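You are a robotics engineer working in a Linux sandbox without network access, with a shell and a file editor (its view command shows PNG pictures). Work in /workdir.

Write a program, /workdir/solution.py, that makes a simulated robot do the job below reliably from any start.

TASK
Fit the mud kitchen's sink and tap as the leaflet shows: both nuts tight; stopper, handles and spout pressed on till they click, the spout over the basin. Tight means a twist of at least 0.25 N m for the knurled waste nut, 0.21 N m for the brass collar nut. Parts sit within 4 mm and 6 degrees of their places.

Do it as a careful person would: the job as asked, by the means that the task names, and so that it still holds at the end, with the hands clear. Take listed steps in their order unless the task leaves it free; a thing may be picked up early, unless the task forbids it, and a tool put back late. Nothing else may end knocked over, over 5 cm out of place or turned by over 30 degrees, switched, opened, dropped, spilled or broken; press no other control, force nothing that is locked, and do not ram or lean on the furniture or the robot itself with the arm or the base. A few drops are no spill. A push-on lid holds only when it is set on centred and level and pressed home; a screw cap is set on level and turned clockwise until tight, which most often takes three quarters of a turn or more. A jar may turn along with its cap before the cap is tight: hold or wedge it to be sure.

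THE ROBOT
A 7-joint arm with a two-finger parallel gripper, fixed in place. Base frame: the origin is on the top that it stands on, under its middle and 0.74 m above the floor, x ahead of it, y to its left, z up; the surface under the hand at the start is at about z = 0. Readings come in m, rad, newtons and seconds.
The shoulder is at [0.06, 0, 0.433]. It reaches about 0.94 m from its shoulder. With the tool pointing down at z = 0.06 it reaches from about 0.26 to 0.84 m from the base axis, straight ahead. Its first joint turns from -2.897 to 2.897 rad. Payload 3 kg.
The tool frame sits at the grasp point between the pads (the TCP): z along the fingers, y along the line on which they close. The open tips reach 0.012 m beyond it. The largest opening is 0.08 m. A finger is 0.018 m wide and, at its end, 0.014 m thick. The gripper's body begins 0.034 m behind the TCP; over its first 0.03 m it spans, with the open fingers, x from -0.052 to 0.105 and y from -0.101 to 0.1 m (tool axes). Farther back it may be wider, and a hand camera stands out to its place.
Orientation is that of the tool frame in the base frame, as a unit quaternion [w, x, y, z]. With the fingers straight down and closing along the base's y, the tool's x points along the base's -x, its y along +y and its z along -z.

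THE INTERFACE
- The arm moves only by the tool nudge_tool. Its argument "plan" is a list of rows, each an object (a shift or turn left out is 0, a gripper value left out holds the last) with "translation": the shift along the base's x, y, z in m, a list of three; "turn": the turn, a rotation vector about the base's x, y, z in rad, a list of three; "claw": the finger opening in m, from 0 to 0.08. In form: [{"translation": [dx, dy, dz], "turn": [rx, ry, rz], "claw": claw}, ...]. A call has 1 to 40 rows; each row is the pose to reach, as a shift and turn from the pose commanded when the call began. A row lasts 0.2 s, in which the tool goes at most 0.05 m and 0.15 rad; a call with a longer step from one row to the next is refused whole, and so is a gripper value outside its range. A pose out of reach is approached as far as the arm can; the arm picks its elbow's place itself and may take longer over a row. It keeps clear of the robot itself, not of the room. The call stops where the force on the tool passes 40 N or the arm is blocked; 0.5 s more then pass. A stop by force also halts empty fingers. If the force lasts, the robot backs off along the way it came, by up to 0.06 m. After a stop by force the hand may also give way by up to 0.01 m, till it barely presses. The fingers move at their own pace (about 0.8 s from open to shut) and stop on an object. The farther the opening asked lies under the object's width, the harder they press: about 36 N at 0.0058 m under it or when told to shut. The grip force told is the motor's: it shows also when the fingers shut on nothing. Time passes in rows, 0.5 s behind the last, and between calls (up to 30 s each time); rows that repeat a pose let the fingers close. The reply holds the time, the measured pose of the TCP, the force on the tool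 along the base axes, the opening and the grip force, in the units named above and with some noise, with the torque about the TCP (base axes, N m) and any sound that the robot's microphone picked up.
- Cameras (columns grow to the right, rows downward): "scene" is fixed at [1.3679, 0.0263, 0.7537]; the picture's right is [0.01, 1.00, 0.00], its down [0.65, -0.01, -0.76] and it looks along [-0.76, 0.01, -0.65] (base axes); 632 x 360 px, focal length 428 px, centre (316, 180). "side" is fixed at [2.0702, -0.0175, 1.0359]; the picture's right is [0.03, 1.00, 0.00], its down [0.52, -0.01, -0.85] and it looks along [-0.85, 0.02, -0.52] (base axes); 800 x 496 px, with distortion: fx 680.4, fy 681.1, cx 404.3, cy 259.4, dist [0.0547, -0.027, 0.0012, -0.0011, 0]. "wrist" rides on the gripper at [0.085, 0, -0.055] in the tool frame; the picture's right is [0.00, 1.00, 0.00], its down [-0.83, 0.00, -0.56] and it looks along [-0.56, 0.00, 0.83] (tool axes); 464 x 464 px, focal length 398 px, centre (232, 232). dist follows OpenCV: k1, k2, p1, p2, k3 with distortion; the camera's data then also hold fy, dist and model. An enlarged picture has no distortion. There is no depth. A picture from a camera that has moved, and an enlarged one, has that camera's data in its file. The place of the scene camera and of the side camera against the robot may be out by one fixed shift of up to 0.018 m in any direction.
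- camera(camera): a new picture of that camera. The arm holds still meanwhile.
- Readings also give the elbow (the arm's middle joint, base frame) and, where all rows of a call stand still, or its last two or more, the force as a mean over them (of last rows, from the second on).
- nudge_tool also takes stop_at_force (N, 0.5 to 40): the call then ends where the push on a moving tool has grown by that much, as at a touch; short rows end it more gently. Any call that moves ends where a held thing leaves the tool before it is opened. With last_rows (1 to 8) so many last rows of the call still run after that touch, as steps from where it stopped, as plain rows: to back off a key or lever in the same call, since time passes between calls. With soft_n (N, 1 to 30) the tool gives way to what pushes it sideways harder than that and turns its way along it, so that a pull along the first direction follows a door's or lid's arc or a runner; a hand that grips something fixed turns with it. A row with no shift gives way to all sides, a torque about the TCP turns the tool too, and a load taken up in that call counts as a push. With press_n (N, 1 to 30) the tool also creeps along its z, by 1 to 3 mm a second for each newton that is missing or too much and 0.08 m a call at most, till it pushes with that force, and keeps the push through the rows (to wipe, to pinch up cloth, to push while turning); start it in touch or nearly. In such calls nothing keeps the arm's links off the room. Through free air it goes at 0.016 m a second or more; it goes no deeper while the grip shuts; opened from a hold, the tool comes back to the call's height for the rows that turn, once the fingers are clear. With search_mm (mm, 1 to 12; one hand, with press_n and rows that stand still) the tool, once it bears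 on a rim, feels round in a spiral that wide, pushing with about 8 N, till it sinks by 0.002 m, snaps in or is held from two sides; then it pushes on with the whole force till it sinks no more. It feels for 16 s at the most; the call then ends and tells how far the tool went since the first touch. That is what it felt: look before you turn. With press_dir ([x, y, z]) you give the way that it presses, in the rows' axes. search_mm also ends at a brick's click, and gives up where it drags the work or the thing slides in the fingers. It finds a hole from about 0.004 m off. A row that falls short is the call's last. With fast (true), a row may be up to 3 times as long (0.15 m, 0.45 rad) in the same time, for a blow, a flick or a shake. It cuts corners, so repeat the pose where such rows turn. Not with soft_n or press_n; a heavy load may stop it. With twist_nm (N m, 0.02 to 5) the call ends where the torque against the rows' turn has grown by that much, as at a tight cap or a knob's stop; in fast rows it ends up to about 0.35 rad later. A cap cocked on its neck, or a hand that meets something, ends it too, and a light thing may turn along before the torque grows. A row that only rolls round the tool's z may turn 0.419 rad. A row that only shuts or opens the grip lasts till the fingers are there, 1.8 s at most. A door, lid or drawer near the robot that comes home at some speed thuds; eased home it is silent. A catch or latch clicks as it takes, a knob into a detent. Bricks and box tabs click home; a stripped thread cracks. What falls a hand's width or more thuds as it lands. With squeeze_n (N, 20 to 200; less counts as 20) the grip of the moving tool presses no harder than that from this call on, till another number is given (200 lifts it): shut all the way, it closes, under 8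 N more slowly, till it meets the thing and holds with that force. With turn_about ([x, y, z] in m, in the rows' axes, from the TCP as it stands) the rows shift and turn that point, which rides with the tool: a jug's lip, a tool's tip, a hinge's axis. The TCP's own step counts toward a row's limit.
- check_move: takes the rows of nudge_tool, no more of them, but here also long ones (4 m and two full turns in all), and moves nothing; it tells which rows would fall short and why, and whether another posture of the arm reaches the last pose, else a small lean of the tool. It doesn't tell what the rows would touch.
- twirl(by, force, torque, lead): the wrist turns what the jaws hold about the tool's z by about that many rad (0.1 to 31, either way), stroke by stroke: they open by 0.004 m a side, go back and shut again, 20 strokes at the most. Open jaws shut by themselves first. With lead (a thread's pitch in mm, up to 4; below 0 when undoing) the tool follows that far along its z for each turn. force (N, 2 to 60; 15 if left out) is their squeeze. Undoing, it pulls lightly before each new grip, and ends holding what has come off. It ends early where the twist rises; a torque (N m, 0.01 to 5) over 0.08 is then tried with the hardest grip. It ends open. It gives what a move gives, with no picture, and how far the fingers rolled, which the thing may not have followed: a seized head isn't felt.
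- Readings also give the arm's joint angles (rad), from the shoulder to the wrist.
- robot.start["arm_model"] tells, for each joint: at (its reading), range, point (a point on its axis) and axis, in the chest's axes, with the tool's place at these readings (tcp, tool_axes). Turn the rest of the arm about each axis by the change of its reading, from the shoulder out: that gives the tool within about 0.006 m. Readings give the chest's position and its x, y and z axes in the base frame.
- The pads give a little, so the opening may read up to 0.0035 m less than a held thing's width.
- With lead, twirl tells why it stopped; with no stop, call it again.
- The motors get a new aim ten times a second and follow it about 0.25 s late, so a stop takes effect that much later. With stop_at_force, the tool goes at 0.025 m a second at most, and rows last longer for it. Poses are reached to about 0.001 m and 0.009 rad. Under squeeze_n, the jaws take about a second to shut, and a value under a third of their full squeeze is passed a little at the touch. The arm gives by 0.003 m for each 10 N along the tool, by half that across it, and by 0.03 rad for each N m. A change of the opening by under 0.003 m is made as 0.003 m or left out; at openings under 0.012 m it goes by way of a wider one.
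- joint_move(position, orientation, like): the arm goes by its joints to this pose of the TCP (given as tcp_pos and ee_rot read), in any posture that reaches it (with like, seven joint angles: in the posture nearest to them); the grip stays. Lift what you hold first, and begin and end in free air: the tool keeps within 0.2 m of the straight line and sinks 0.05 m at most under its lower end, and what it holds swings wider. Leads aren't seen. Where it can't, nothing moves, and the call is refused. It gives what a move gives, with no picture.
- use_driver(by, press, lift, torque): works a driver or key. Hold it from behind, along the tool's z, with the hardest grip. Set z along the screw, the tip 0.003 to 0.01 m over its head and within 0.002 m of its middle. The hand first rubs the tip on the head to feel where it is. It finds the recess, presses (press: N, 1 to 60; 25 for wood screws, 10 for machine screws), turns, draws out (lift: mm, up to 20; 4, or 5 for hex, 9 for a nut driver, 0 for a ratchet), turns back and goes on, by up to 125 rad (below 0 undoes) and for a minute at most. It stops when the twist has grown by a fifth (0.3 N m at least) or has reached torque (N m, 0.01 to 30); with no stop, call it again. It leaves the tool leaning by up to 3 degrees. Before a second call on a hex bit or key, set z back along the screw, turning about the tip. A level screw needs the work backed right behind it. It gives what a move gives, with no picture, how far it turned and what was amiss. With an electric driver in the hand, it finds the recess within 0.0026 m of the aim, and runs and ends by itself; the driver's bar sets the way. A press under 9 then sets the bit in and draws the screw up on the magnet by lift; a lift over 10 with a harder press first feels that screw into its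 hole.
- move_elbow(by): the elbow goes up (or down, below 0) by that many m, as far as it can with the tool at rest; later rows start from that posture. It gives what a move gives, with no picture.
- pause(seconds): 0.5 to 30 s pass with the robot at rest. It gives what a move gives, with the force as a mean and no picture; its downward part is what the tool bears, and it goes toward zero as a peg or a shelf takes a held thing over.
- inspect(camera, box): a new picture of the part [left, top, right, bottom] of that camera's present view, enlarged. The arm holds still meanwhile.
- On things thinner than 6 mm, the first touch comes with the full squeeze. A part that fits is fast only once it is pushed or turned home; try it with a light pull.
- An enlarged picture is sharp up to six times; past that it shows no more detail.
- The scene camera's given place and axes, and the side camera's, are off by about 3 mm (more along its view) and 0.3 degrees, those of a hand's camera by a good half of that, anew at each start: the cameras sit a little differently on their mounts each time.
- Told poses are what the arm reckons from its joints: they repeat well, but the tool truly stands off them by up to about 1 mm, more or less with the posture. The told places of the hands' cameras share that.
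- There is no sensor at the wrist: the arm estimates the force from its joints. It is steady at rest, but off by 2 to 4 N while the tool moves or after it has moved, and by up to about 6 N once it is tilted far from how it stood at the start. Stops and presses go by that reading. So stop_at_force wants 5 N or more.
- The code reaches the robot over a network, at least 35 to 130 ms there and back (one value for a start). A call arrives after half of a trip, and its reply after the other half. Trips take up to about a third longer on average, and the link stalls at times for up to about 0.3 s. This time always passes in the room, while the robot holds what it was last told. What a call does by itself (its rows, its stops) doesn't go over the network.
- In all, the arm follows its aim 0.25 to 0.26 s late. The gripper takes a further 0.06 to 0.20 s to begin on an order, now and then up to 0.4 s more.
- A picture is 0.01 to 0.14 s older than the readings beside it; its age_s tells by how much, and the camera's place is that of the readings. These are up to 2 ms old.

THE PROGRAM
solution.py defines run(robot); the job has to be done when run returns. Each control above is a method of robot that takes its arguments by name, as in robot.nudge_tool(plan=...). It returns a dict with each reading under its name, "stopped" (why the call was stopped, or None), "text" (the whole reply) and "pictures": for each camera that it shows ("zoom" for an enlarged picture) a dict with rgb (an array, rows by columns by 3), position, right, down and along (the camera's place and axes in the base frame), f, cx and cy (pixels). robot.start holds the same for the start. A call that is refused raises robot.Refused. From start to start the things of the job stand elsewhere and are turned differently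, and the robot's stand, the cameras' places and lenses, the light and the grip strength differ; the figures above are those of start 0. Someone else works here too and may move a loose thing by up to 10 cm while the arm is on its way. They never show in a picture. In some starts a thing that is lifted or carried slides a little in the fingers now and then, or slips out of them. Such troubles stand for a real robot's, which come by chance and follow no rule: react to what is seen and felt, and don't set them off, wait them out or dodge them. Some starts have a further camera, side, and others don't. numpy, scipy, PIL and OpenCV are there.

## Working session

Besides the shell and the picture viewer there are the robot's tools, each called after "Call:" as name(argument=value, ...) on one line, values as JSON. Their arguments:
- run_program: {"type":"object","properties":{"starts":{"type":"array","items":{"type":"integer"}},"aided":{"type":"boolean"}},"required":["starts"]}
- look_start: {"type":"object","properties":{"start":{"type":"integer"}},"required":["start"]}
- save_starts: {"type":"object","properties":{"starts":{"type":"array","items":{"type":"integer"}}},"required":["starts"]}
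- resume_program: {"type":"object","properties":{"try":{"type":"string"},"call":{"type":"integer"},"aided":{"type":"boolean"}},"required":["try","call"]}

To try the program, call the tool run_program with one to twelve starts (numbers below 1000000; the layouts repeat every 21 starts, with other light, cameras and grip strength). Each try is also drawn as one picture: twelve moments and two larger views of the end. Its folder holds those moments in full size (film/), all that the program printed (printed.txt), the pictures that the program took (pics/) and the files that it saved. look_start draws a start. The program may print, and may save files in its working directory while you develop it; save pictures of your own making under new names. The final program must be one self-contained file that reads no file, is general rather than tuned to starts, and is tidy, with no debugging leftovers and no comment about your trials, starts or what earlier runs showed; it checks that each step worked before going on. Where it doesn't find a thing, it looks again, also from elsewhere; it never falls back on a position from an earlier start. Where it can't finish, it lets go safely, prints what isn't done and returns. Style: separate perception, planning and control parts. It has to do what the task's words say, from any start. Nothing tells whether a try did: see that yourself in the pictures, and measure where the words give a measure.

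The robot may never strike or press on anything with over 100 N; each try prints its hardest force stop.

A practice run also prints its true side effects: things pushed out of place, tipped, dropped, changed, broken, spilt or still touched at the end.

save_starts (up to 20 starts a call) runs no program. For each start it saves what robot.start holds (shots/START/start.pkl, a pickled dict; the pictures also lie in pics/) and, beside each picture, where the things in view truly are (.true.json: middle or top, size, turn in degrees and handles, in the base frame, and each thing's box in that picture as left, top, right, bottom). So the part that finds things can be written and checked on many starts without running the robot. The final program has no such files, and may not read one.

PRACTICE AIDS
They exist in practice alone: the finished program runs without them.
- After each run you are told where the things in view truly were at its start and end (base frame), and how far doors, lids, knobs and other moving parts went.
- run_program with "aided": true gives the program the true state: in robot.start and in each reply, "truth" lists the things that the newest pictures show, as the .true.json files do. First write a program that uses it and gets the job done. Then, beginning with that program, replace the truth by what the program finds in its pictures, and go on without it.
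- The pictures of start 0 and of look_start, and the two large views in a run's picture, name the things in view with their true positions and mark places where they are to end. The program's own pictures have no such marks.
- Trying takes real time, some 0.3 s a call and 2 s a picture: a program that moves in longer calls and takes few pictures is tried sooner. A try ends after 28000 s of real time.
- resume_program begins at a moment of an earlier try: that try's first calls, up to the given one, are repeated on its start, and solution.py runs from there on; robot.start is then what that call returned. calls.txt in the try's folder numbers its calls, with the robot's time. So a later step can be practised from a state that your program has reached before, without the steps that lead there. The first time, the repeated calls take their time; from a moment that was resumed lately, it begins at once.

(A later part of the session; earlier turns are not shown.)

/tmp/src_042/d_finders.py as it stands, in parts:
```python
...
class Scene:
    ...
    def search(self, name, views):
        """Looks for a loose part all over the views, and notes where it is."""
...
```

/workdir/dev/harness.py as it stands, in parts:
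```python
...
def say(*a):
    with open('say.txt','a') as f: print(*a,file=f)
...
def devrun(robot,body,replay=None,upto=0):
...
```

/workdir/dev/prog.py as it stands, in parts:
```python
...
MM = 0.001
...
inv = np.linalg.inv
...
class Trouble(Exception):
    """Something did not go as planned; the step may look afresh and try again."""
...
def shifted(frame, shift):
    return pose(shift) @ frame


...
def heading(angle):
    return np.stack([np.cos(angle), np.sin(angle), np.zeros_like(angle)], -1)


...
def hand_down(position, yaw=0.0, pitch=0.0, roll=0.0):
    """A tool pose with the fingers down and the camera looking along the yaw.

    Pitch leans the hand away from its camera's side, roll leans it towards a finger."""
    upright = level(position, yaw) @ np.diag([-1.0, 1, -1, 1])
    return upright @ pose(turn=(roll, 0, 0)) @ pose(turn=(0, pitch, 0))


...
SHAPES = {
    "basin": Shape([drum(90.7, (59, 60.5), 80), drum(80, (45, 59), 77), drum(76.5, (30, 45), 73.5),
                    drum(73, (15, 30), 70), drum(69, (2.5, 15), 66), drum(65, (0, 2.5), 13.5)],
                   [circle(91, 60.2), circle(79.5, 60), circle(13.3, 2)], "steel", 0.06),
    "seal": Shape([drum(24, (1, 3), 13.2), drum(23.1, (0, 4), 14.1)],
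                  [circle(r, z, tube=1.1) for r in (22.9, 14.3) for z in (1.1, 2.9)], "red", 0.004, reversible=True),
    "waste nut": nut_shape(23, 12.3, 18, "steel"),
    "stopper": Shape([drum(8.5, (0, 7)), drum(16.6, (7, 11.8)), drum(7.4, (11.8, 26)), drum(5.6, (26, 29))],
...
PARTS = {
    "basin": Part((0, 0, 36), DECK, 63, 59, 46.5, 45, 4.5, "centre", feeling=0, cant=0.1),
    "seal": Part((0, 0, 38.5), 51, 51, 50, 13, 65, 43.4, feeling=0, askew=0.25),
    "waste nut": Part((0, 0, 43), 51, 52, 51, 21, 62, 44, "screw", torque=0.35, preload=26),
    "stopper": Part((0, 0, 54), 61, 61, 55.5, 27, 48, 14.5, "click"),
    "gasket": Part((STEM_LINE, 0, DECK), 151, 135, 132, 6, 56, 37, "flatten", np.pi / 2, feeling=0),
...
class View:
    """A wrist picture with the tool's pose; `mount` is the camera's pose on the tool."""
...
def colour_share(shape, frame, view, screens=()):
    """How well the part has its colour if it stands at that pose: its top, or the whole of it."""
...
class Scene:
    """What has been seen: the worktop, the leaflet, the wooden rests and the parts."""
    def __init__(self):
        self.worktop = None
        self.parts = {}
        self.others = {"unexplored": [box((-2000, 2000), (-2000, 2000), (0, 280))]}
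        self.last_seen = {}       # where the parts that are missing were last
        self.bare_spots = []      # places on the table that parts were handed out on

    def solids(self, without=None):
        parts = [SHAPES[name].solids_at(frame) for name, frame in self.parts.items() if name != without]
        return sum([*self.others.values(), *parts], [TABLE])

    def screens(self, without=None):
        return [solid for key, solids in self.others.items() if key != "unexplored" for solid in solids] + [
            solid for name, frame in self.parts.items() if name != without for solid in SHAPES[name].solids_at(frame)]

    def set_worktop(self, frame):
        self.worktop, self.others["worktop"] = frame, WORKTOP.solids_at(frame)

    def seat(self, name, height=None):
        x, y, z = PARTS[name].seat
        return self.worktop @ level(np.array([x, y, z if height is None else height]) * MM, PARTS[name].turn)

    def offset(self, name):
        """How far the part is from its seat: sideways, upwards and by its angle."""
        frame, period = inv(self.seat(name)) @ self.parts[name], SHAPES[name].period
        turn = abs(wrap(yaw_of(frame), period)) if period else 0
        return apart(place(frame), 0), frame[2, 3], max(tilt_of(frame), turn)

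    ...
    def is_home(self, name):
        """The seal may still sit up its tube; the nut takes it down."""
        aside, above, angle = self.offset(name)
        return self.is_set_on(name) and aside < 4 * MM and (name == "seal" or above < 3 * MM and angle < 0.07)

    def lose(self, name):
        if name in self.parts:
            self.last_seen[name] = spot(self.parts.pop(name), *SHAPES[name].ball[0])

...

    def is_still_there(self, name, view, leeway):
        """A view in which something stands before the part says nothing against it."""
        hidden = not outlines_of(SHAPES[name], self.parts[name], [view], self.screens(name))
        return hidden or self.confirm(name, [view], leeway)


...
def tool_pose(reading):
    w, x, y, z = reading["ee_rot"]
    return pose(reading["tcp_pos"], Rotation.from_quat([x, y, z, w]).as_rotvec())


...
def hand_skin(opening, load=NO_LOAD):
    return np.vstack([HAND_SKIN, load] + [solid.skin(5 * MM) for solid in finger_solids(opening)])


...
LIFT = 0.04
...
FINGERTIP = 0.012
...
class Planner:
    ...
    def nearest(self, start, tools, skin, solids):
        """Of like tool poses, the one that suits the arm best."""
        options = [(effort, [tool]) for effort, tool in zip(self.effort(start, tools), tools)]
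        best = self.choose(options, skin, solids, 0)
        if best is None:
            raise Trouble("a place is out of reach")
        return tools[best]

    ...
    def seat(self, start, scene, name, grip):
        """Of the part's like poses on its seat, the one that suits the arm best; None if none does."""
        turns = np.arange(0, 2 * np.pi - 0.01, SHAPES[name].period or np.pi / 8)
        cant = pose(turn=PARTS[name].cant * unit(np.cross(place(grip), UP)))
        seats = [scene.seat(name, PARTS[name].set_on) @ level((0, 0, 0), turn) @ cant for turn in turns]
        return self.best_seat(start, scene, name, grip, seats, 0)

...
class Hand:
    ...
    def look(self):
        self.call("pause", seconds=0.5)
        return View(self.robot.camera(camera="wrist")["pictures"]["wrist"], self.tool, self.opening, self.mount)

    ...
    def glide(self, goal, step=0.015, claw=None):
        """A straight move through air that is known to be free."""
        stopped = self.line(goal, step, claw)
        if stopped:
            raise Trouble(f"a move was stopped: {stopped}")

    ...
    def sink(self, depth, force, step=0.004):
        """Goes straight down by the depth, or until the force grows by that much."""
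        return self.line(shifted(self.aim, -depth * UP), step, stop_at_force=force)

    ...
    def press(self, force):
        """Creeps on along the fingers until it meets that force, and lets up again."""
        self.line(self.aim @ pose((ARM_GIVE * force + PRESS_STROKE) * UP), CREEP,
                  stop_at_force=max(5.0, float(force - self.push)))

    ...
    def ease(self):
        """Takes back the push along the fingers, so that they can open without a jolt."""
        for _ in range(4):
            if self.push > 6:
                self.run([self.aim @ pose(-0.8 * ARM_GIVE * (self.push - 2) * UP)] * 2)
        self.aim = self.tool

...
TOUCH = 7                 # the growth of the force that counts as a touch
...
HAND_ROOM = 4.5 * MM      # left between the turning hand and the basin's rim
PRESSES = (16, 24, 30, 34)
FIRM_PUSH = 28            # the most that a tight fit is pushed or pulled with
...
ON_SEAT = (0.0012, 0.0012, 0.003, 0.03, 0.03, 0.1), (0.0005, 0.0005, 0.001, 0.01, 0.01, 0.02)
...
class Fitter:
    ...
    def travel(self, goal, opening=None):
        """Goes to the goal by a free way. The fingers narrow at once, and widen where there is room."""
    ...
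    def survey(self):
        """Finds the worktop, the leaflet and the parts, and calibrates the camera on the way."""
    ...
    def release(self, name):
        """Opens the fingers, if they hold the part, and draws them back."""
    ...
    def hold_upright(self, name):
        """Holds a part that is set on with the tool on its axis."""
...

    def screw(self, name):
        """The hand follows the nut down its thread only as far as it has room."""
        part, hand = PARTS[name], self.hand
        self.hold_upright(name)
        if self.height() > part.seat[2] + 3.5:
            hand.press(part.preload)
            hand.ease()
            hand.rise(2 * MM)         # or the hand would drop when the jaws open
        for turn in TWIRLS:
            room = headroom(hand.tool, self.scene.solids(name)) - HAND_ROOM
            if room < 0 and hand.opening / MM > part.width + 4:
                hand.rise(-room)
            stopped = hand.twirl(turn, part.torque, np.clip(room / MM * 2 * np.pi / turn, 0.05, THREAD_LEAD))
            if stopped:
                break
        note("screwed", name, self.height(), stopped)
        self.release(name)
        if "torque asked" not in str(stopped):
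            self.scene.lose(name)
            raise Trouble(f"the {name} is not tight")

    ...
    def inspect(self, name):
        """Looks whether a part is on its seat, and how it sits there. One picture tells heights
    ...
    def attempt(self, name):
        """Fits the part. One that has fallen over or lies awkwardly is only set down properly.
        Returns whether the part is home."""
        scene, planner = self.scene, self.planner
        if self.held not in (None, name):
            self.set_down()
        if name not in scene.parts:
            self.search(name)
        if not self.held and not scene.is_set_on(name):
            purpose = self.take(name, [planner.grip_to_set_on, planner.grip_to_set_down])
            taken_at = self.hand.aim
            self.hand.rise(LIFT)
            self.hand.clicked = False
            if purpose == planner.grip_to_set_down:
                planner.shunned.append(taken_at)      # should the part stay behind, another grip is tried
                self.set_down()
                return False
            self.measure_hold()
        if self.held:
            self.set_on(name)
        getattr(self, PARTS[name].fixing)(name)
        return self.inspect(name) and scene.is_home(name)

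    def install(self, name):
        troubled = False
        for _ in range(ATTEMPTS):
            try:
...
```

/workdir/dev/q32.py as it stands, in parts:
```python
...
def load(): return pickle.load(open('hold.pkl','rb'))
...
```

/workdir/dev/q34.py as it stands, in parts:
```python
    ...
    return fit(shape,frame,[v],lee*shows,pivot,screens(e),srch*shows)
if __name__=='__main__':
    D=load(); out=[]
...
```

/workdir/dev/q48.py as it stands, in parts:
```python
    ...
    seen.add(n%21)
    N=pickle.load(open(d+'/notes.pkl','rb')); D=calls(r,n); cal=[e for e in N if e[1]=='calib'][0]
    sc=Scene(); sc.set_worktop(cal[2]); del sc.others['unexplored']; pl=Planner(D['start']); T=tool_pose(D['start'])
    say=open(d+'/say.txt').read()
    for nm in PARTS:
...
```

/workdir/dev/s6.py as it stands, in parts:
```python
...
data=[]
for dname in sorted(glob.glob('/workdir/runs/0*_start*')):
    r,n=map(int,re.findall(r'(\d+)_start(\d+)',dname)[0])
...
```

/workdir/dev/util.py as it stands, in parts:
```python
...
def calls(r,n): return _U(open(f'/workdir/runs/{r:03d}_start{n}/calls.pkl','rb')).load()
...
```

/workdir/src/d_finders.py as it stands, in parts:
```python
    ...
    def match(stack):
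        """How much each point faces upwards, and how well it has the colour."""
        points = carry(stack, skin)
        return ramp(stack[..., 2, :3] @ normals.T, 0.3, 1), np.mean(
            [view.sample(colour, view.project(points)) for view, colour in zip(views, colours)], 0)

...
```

```bash
cd /workdir; cp dev/final.py solution.py; python - <<'EOF'
import pickle
d=pickle.load(open('runs/075_start15/calls.pkl','rb'))
for n in range(116,123):
    nm,k,r=d['calls'][n-1]
    if 'tcp_pos' in r: print(n,nm,r['clock'],r['tcp_pos'],r['ee_rot'],r['wrist_force'],r['moment'],r['gripper_width'],r['grasp_force'], k.get('plan',[None])[-1])
EOF
```

```text
117 nudge_tool 223.1 [0.6243, -0.011, 0.072] [-0.003, -0.13, 0.991, 0.001] [-1.5, -0.1, 0.6] [0.08, -0.36, 0.05] 0.044 29.7 {'translation': [0.0, 0.0, 0.0], 'turn': [0.0, 0.0, 0.0], 'claw': 0.0}
118 nudge_tool 223.9 [0.6256, -0.0111, 0.072] [0.002, -0.131, 0.991, -0.001] [-1.2, -0.3, 0.8] [0.07, -0.29, -0.06] 0.044 30.2 {'translation': [0.0002594349934456064, 5.419417388570838e-05, -6.696365121780512e-06], 'turn': [-0.0035860990603625476, -0.009036211045026237, -1.8064812106611016e-05]}
119 nudge_tool 228.6 [0.6266, -0.01, 0.0665] [0.005, -0.131, 0.991, -0.005] [-0.6, 0.0, 2.1] [-0.05, -0.07, 0.01] 0.0444 28.9 {'translation': [3.896957280158375e-05, -3.288311636966308e-05, -0.013799905799426804], 'turn': [0.0, 0.0, 0.0]}
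120 nudge_tool 229.6 [0.6252, -0.0112, 0.0677] [0.001, -0.131, 0.991, 0.0] [-1.3, 0.1, -1.0] [0.01, -0.25, -0.08] 0.0444 28.8 {'translation': [0.0, 0.0, 0.0020000000000000018], 'turn': [0.0, 0.0, 0.0]}
121 twirl 246.6 [0.6256, -0.0103, 0.0671] [0.002, 0.32, 0.948, 0.0] [-1.0, -0.2, -0.1] [-0.09, -0.28, -0.02] 0.067 0.2 None
122 twirl 288.0 [0.6252, -0.0108, 0.0707] [-0.002, 0.507, 0.862, -0.001] [-1.0, -0.6, 3.9] [-0.1, -0.04, 0.04] 0.044 17.9 None
```

```bash
cd /workdir; grep -n "def hand_down" -A6 src/*.py; grep -n "def nearest" -A12 src/e_planning.py; grep -n "def headroom" -A12 src/*.py; grep -n "def hand_skin" -B14 -A18 src/*.py; grep -n "^HOVER\|^LIFT\|^APPROACH\|^TIP\|^FINGER" src/*.py; grep -n "^def fit" -A32 src/c_perception.py; grep -n "^def colour_share" -A16 src/*.py; sed -n 1,30p dev/rp.py
```

```text
src/a_geometry.py:111:def hand_down(position, yaw=0.0, pitch=0.0, roll=0.0):
src/a_geometry.py-112-    """A tool pose with the fingers down and the camera looking along the yaw.
src/a_geometry.py-113-
src/a_geometry.py-114-    Pitch leans the hand away from its camera's side, roll leans it towards a finger."""
src/a_geometry.py-115-    upright = level(position, yaw) @ np.diag([-1.0, 1, -1, 1])
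src/a_geometry.py-116-    return upright @ pose(turn=(roll, 0, 0)) @ pose(turn=(0, pitch, 0))
src/a_geometry.py-117-
326:    def nearest(self, start, tools, skin, solids):
327-        """Of like tool poses, the one that suits the arm best."""
328-        options = [(effort, [tool]) for effort, tool in zip(self.effort(start, tools), tools)]
329-        best = self.choose(options, skin, solids, 0)
330-        if best is None:
331-            raise Trouble("a place is out of reach")
332-        return tools[best]
333-
334-    def viewpoint(self, start, mount, target, distance, solids, screens, bearing=None, slant=0.0):
335-        """A tool pose whose camera looks at the target from the distance: if it can, along the
336-        bearing and slanted that much from straight down."""
337-        tools, costs = [], []
338-        camera_tilt = tilt_of(mount)
src/e_planning.py:220:def headroom(tool, solids):
src/e_planning.py-221-    """How far the hand can go down before its body meets one of the solids."""
src/e_planning.py-222-    depths = np.arange(0, FAR, 0.5 * MM)
src/e_planning.py-223-    free = distance_to(solids, carry(tool, HAND_SKIN) - depths[:, None, None] * UP, MM).min(1) > 0
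src/e_planning.py-224-    return depths[np.argmin(np.r_[free[:-1], False])]
src/e_planning.py-225-
src/e_planning.py-226-
src/e_planning.py-227-def hops(postures):
src/e_planning.py-228-    """The indices that cut a route into short pieces, each of them straight in the joints."""
src/e_planning.py-229-    bends = 1 + np.flatnonzero(np.abs(np.diff(postures, 2, axis=0)).max(1) > 1e-6)
src/e_planning.py-230-    corners = [0, *bends, len(postures) - 1]
src/e_planning.py-231-    return [round(index) for first, last in zip(corners, corners[1:])
src/e_planning.py-232-            for index in np.linspace(first, last, 2 + (last - first) // 16)[1:]]
src/e_planning.py-89-def tool_pose(reading):
src/e_planning.py-90-    w, x, y, z = reading["ee_rot"]
src/e_planning.py-91-    return pose(reading["tcp_pos"], Rotation.from_quat([x, y, z, w]).as_rotvec())
src/e_planning.py-92-
src/e_planning.py-93-
src/e_planning.py-94-STRAIGHTEST_ELBOW = 0.54
src/e_planning.py-95-LINK_RADIUS = 0.06
src/e_planning.py-96-JOINT_SLACK = 0.06
src/e_planning.py-97-FAR = 0.08                # clearances beyond this are not told apart
src/e_planning.py-98-PATH_CLEARANCE = 0.02
src/e_planning.py-99-HAND_SKIN = np.vstack([solid.skin(10 * MM) for solid in HAND])
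src/e_planning.py-100-NO_LOAD = np.zeros((0, 3))
src/e_planning.py-101-
src/e_planning.py-102-
src/e_planning.py:103:def hand_skin(opening, load=NO_LOAD):
src/e_planning.py-104-    return np.vstack([HAND_SKIN, load] + [solid.skin(5 * MM) for solid in finger_solids(opening)])
src/e_planning.py-105-
src/e_planning.py-106-
src/e_planning.py-107-GRIP_GAP = -0.5 * MM
src/e_planning.py-108-APPROACH = 0.06           # from this far back the hand looks at a part before it takes it
src/e_planning.py-109-LIFT = 0.04
src/e_planning.py-110-HOVER = 0.015             # from this far over its seat a part is lined up
src/e_planning.py-111-BASIN_WALL = 0.245        # its slope
src/e_planning.py-112-BASIN_SAG = 0.087
src/e_planning.py-113-RAKE = 0.07               # how far a part is dragged out of a tight corner
src/e_planning.py-114-FINGERTIP = 0.012
src/e_planning.py-115-ROUGH_LEANS = (0, 0.3, 0.55, 0.7, 0.85)
src/e_planning.py-116-LEANS = np.array([hand_down((0, 0, 0), 0, pitch, roll) for pitch in np.arange(-0.7, 1.01, 0.1)
src/e_planning.py-117-                  for roll in (0, -0.25, 0.25, -0.7, 0.7)])
src/e_planning.py-118-
src/e_planning.py-119-
src/e_planning.py-120-def grips(name):
src/e_planning.py-121-    """The ways to hold a part from above: a cost and the tool's pose in the part's frame."""
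src/e_planning.py:108:APPROACH = 0.06           # from this far back the hand looks at a part before it takes it
src/e_planning.py:109:LIFT = 0.04
src/e_planning.py:110:HOVER = 0.015             # from this far over its seat a part is lined up
src/e_planning.py:114:FINGERTIP = 0.012
217:def fit(shape, frame, views, leeway, pivot=None, screens=(), search=None):
218-    """Like `refine`, after a search among the poses out to `search` either way. A round thing is not spun."""
219-    pivot = level(place(frame), yaw_of(frame)) if pivot is None else pivot
220-    shows = np.r_[1.0, 1, 1, (np.abs(frame[:3, 2] @ pivot[:3, :3]) < 0.85) | bool(shape.period)]
221-    leeway, search = shows * leeway, shows * (leeway if search is None else search)
222-    outlines = outlines_of(shape, frame, views, screens)
223-    if not outlines:
224-        return frame, 0.0
225-    points = outlines[0].points
226-    pixel = outlines[0].view.pixel_size(carry(frame, points.mean(0)))[0]
227-    frames = pivot @ poses(np.random.default_rng(0).uniform(-search, search, (2000, 6))) @ inv(pivot) @ frame
228-    span = np.median(norm(outlines[0].pixels(frames) - outlines[0].pixels(frame), axis=-1))
229-
230-    def merit(stack, share):
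231-        return sum(outline.strength(stack, np.clip(share * span, 1.2, 5)).mean(1) for outline in outlines)
232-
233-    def alike(first, second):
234-        return norm(carry(first, points) - carry(second, points), axis=1).mean() < 2 * pixel
235-
236-    frames = distinct(frames[np.argsort(-merit(frames, 0.2))], alike, 12)
237-    frames = climb(merit, frames, inv(frame) @ pivot, search, np.geomspace(0.2, 0.02, 8))
238-    unmoved, support = refine(shape, frame, views, leeway, pivot, screens, (3, 2.5, 2))
239-    results = [refine(shape, start, views, leeway, pivot, screens, (3, 2.5, 2))
240-               for start in distinct(frames, alike, 4)]
241-    best, most = max(results, key=lambda result: result[1])
242-    if most < support + DOUBT:
243-        return unmoved, support
244-    return refine(shape, best, views, leeway, pivot, screens, (2.5, 2))
src/d_finders.py:172:def colour_share(shape, frame, view, screens=()):
src/d_finders.py-173-    """How well the part has its colour if it stands at that pose: its top, or the whole of it."""
src/d_finders.py-174-    skin = shape.skin(4 * MM)
src/d_finders.py-175-    skin = skin[view.sees(carry(frame, skin), shape.solids_at(frame) + list(screens))]
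src/d_finders.py-176-    if not len(skin):
src/d_finders.py-177-        return 0.0
src/d_finders.py-178-    match = view.sample(view.colour(shape.colour), view.project(carry(frame, skin))[None])[0]
src/d_finders.py-179-    on_top = np.abs(skin[:, 2] - shape.top) < 2.5 * MM
src/d_finders.py-180-    return max(match.mean(), match[on_top].mean() if on_top.sum() >= 3 else 0.0)
src/d_finders.py-181-
src/d_finders.py-182-
src/d_finders.py-183-HOLD_DOUBT = 0.14
src/d_finders.py-184-
src/d_finders.py-185-
src/d_finders.py-186-def find_held(name, frame, view, screens):
src/d_finders.py-187-    """The pose of a part that was gripped at that pose, and its support.
src/d_finders.py-188-
"""offline replay: rp.py run start [upto] ; runs the present code against a record"""
import sys,os; os.chdir('/workdir/dev'); 
if os.path.exists('say.txt'): os.remove('say.txt')
exec(open('/workdir/solution.py').read())
class R:
    Refused=RuntimeError; start=None
    def __getattr__(s,n):
        def f(**k): say('LIVE',n,{a:b for a,b in k.items() if a!='plan'},k.get('plan',[0])[-1]); raise SystemExit
        return f
Tap.save=lambda s:None
try: devrun(R(),body,f'/workdir/runs/{int(sys.argv[1]):03d}_start{sys.argv[2]}/calls.pkl',int(sys.argv[3]) if len(sys.argv)>3 else 10**6)
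except SystemExit: pass
```

```bash
cd /workdir; python - <<'EOF'
def sub(path, a, b):
    s=open(path).read(); assert s.count(a)==1,(path,a,s.count(a)); open(path,'w').write(s.replace(a,b))
sub('src/d_finders.py','''    def is_still_there(self, name, view, leeway):''','''    def shows_loose_seal(self, view):
        """Whether the seal lies on the basin's floor beside its tube."""
        frames = [shifted(self.seat("seal"), radius * heading(angle))
                  for radius in (0.03, 0.04) for angle in np.arange(0, 2 * np.pi, 0.25)]
        share = max(colour_share(SHAPES["seal"], frame, view, self.screens("seal")) for frame in frames)
        note("loose seal", share)
        return share > 0.6

    def is_still_there(self, name, view, leeway):''')
sub('src/h_job.py','''    def screw(self, name):
        """The hand follows the nut down its thread only as far as it has room."""
        part, hand = PARTS[name], self.hand
        self.hold_upright(name)
''','''    def tamp(self, name):
        """Pushes a nut down onto its tube, and the seal with it, with the fingertips on its top.
        Between the pads it could tip and lever the seal off the tube."""
        scene, hand, reach = self.scene, self.hand, SHAPES[name].top + FINGERTIP
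        self.release(name)
        tools = [scene.seat(name, PARTS[name].set_on) @ hand_down((0, 0, reach + LIFT), yaw)
                 for yaw in np.arange(16) * np.pi / 8]
        above = self.planner.nearest(hand.aim, tools, hand_skin(TAMPING_OPENING), scene.solids())
        self.travel(above, TAMPING_OPENING)
        if not scene.is_still_there(name, hand.look(), ON_SEAT[0]):
            scene.lose(name)
            raise Trouble(f"the {name} is no longer where it was")
        note("before tamp", scene.offset(name))
        hand.sink(LIFT + 5 * MM, TOUCH, 0.003)
        hand.press(PARTS[name].preload)
        hand.ease()
        scene.parts[name] = scene.seat(name, ((inv(scene.worktop) @ hand.tool)[2, 3] - reach) / MM)
        note("tamped", scene.offset(name))
        hand.glide(above, 0.008)

    def screw(self, name):
        """The hand follows the nut down its thread only as far as it has room."""
        part, hand = PARTS[name], self.hand
        if name == "waste nut" and self.scene.offset(name)[1] > RIDING_ON_SEAL:
            self.tamp(name)
        self.hold_upright(name)
''')
sub('src/h_job.py','''PRESSES = (16''','''RIDING_ON_SEAL = 6 * MM   # a waste nut this far over its seat is not yet guided by its tube
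TAMPING_OPENING = 0.024
PRESSES = (16''')
sub('src/h_job.py','''        getattr(self, PARTS[name].fixing)(name)
        return self.inspect(name) and scene.is_home(name)
''','''        getattr(self, PARTS[name].fixing)(name)
        home = self.inspect(name) and scene.is_home(name)
        if home and name == "waste nut" and scene.shows_loose_seal(self.hand.look()):
            raise LookupError("the seal has come off its tube and lies out of the fingers' reach")
        return home
''')
EOF
sh dev/build.sh; grep -n "def __init__" -A8 src/c_perception.py | head -30; cat > dev/q49.py <<'EOF'
import glob,pickle,re,sys
from multiprocessing import Pool
exec(open('/workdir/dev/prog.py').read())
SH=[]
def note(k,*a):
    if k=='loose seal': SH.append(a[0])
def one(d):
    try:
        t=open(d+'/say.txt').read()
        ns=[int(n) for n in re.findall(r'\* (\d+) inspect waste nut',t)]
        if not ns: return None
        calls=pickle.load(open(d+'/calls.pkl','rb'))['calls']; notes=pickle.load(open(d+'/notes.pkl','rb'))
        cal=[n for n in notes if n[1]=='calib'][0]
        sc=Scene(); sc.set_worktop(cal[2]); sc.others.pop('unexplored')
        for n in ('basin','seal','waste nut'): sc.parts[n]=sc.seat(n)
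        out=[]
        for n in ns:
            r=calls[n-2][2]; v=View(calls[n-1][2]['pictures']['wrist'],tool_pose(r),r['gripper_width'],cal[3])
            sc.shows_loose_seal(v); out.append(round(float(SH[-1]),2))
        return d[14:],out
    except Exception as e: return d,repr(e)[:60]
if __name__=='__main__':
    ds=[d for d in sorted(glob.glob('/workdir/runs/0*')) if int(d[14:17])>=54 and glob.glob(d+'/calls.pkl')]
    with Pool(4) as p: print([r for r in p.map(one,ds) if r])
EOF
python dev/q49.py
```

```text
14:    def __init__(self, picture, tool, opening, mount):
15-        self.rgb = picture["rgb"]
16-        self.focal, self.centre = picture["f"], np.array([picture["cx"], picture["cy"]])
17-        self.tool, self.opening, self.camera = tool, opening, tool @ mount
18-        self.size = np.array(self.rgb.shape[1::-1])
19-        self.tone = cv2.GaussianBlur(np.log(self.rgb.astype(np.float32) + 25), (0, 0), 0.7)
20-
21-    def project(self, points, camera=None):
22-        camera = self.camera if camera is None else camera
--
102:    def __init__(self, shape, frame, view, screens=()):
103-        rows = np.vstack(shape.edges)
104-        points, ways, tube = rows[:, :3], rows[:, 3:6], rows[:, 6:]
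105-        side = tube * unit(np.cross(ways, points - place(inv(frame) @ view.camera)))
106-        both = tube[:, 0] > 0
107-        points = np.vstack([points + side, (points - side)[both]])
108-        ways = np.vstack([ways, ways[both]])
109-        seen = view.sees(carry(frame, points), shape.solids_at(frame) + list(screens))
110-        self.view, self.points, self.ways = view, points[seen], ways[seen]
[('054_start1', [0.05]), ('054_start10', [0.06]), ('054_start11', [0.05]), ('054_start14', [0.05]), ('054_start16', [0.05]), ('054_start17', [0.07]), ('054_start19', [0.06]), ('054_start2', [0.05]), ('054_start3', [0.04]), ('054_start6', [0.04]), ('054_start7', [0.04]), ('054_start8', [0.06]), ('055_start0', [0.08]), ('055_start10', [0.04]), ('055_start11', [0.04]), ('055_start12', [0.05]), ('055_start13', [0.03]), ('055_start14', [0.04]), ('055_start16', [0.08]), ('055_start3', [0.04]), ('055_start4', [0.09]), ('055_start5', [0.06]), ('055_start7', [0.08]), ('055_start9', [0.08]), ('057_start1', [0.04]), ('057_start10', [0.04]), ('057_start11', [0.05]), ('057_start15', [0.04]), ('057_start16', [0.08]), ('057_start17', [0.04]), ('057_start19', [0.05]), ('057_start2', [0.05]), ('057_start4', [0.08]), ('057_start7', [0.08]), ('057_start8', [0.06]), ('060_start21', [0.06]), ('060_start22', [0.09]), ('060_start23', [0.04]), ('060_start24', [0.08]), ('060_start25', [0.07]), ('060_start26', [0.05]), ('060_start27', [0.07]), ('060_start28', [0.06]), ('060_start29', [0.05]), ('060_start31', [0.03]), ('060_start32', [0.07]), ('061_start21', [0.04]), ('062_start21', [0.06]), ('065_start33', [0.04]), ('065_start34', [0.04]), ('065_start35', [0.08]), ('065_start36', [0.07]), ('065_start37', [0.05]), ('065_start38', [0.05]), ('065_start39', [0.07]), ('065_start40', [0.05]), ('065_start42',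 [0.05]), ('065_start43', [0.07]), ('065_start44', [0.09]), ('065_start45', [0.08]), ('068_start46', [0.09]), ('068_start47', [0.03]), ('068_start48', [0.08]), ('068_start49', [0.08]), ('068_start50', [0.07]), ('068_start51', [0.06]), ('068_start52', [0.04]), ('068_start53', [0.04]), ('068_start54', [0.06]), ('068_start55', [0.06]), ('068_start56', [0.05]), ('068_start57', [0.07]), ('073_start20', [0.06]), ('075_start15', [0.62, 0.67, 0.65]), ('075_start20', [0.07]), ('075_start25', [0.04]), ('075_start8', [0.06])]
```

```bash
cd /workdir; sed -i 's/        return share > 0.6$/        return share > 0.35/' src/d_finders.py; grep -n "return share" src/d_finders.py; cat > dev/r4.py <<'EOF'
def body(tap):
    f=Fitter(tap); f.survey()
    for n in list(PARTS)[:3]:
        say('=====',n); f.install(n); say('# the',n,'is fitted')
def run(robot): devrun(robot,body)
EOF
cat > dev/nut.py <<'EOF'
import glob,re,sys
for f in sorted(glob.glob('/workdir/runs/%s*/say.txt'%sys.argv[1])):
    t=open(f).read()
    if '===== waste nut' not in t: print(f,t[-300:]); continue
    s=t.split('===== seal')[1].split('===== waste nut')[0]
    w=t.split('===== waste nut')[1].split('=====')[0]
    m=re.findall(r'inspect seal \[\s*(\S+)\s+(\S+)\s+(\S+?)\s*\]',s)
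    out=[]; after=False
    for l in w.split('\n'):
        if 'set on waste nut' in l: out.append('on%.1f'%float(l.split()[6])); after=True
        if 'before tamp' in l or 'tamped' in l or 'loose seal' in l: out.append(' '.join(l.split()[2:]))
        mm=re.match(r'\s+(\d+) (\w+) (\d+) (\{.*\})?\s*t\d+ \[\s*(\S+)\s+(\S+)\s+(\S+?)\s*\] F \[(.*?)\] w (\S+)',l)
        if mm and after:
            opt=mm.group(4) or ''
            sf=re.search(r"stop_at_force': (?:np.float64\()?([\d.]+)",opt)
            if mm.group(2)=='twirl': out.append('T%s:%s%s'%(re.search(r'rolled: ([\d.]+)',l).group(1)[:4] if 'rolled' in l else '?',mm.group(7),'!F' if 'limit' in l else ''))
            elif (sf and 18<float(sf.group(1))<30 and int(mm.group(3))>12): out.append('P%s%s%s'%(mm.group(7),'s' if 'stopped' in l else '','!F' if 'limit' in l else ''))
            elif 'limit' in l: out.append('!F@'+mm.group(1))
        if l.startswith('#') and 'fitted' not in l or 'Traceback' in l: out.append('['+l[6:36]+']')
    print(f[14:-8].ljust(12),(m[-1][1:] if m else None),' '.join(out))
EOF
sh dev/mk.sh r4
```

```text
370:        return share > 0.35
```

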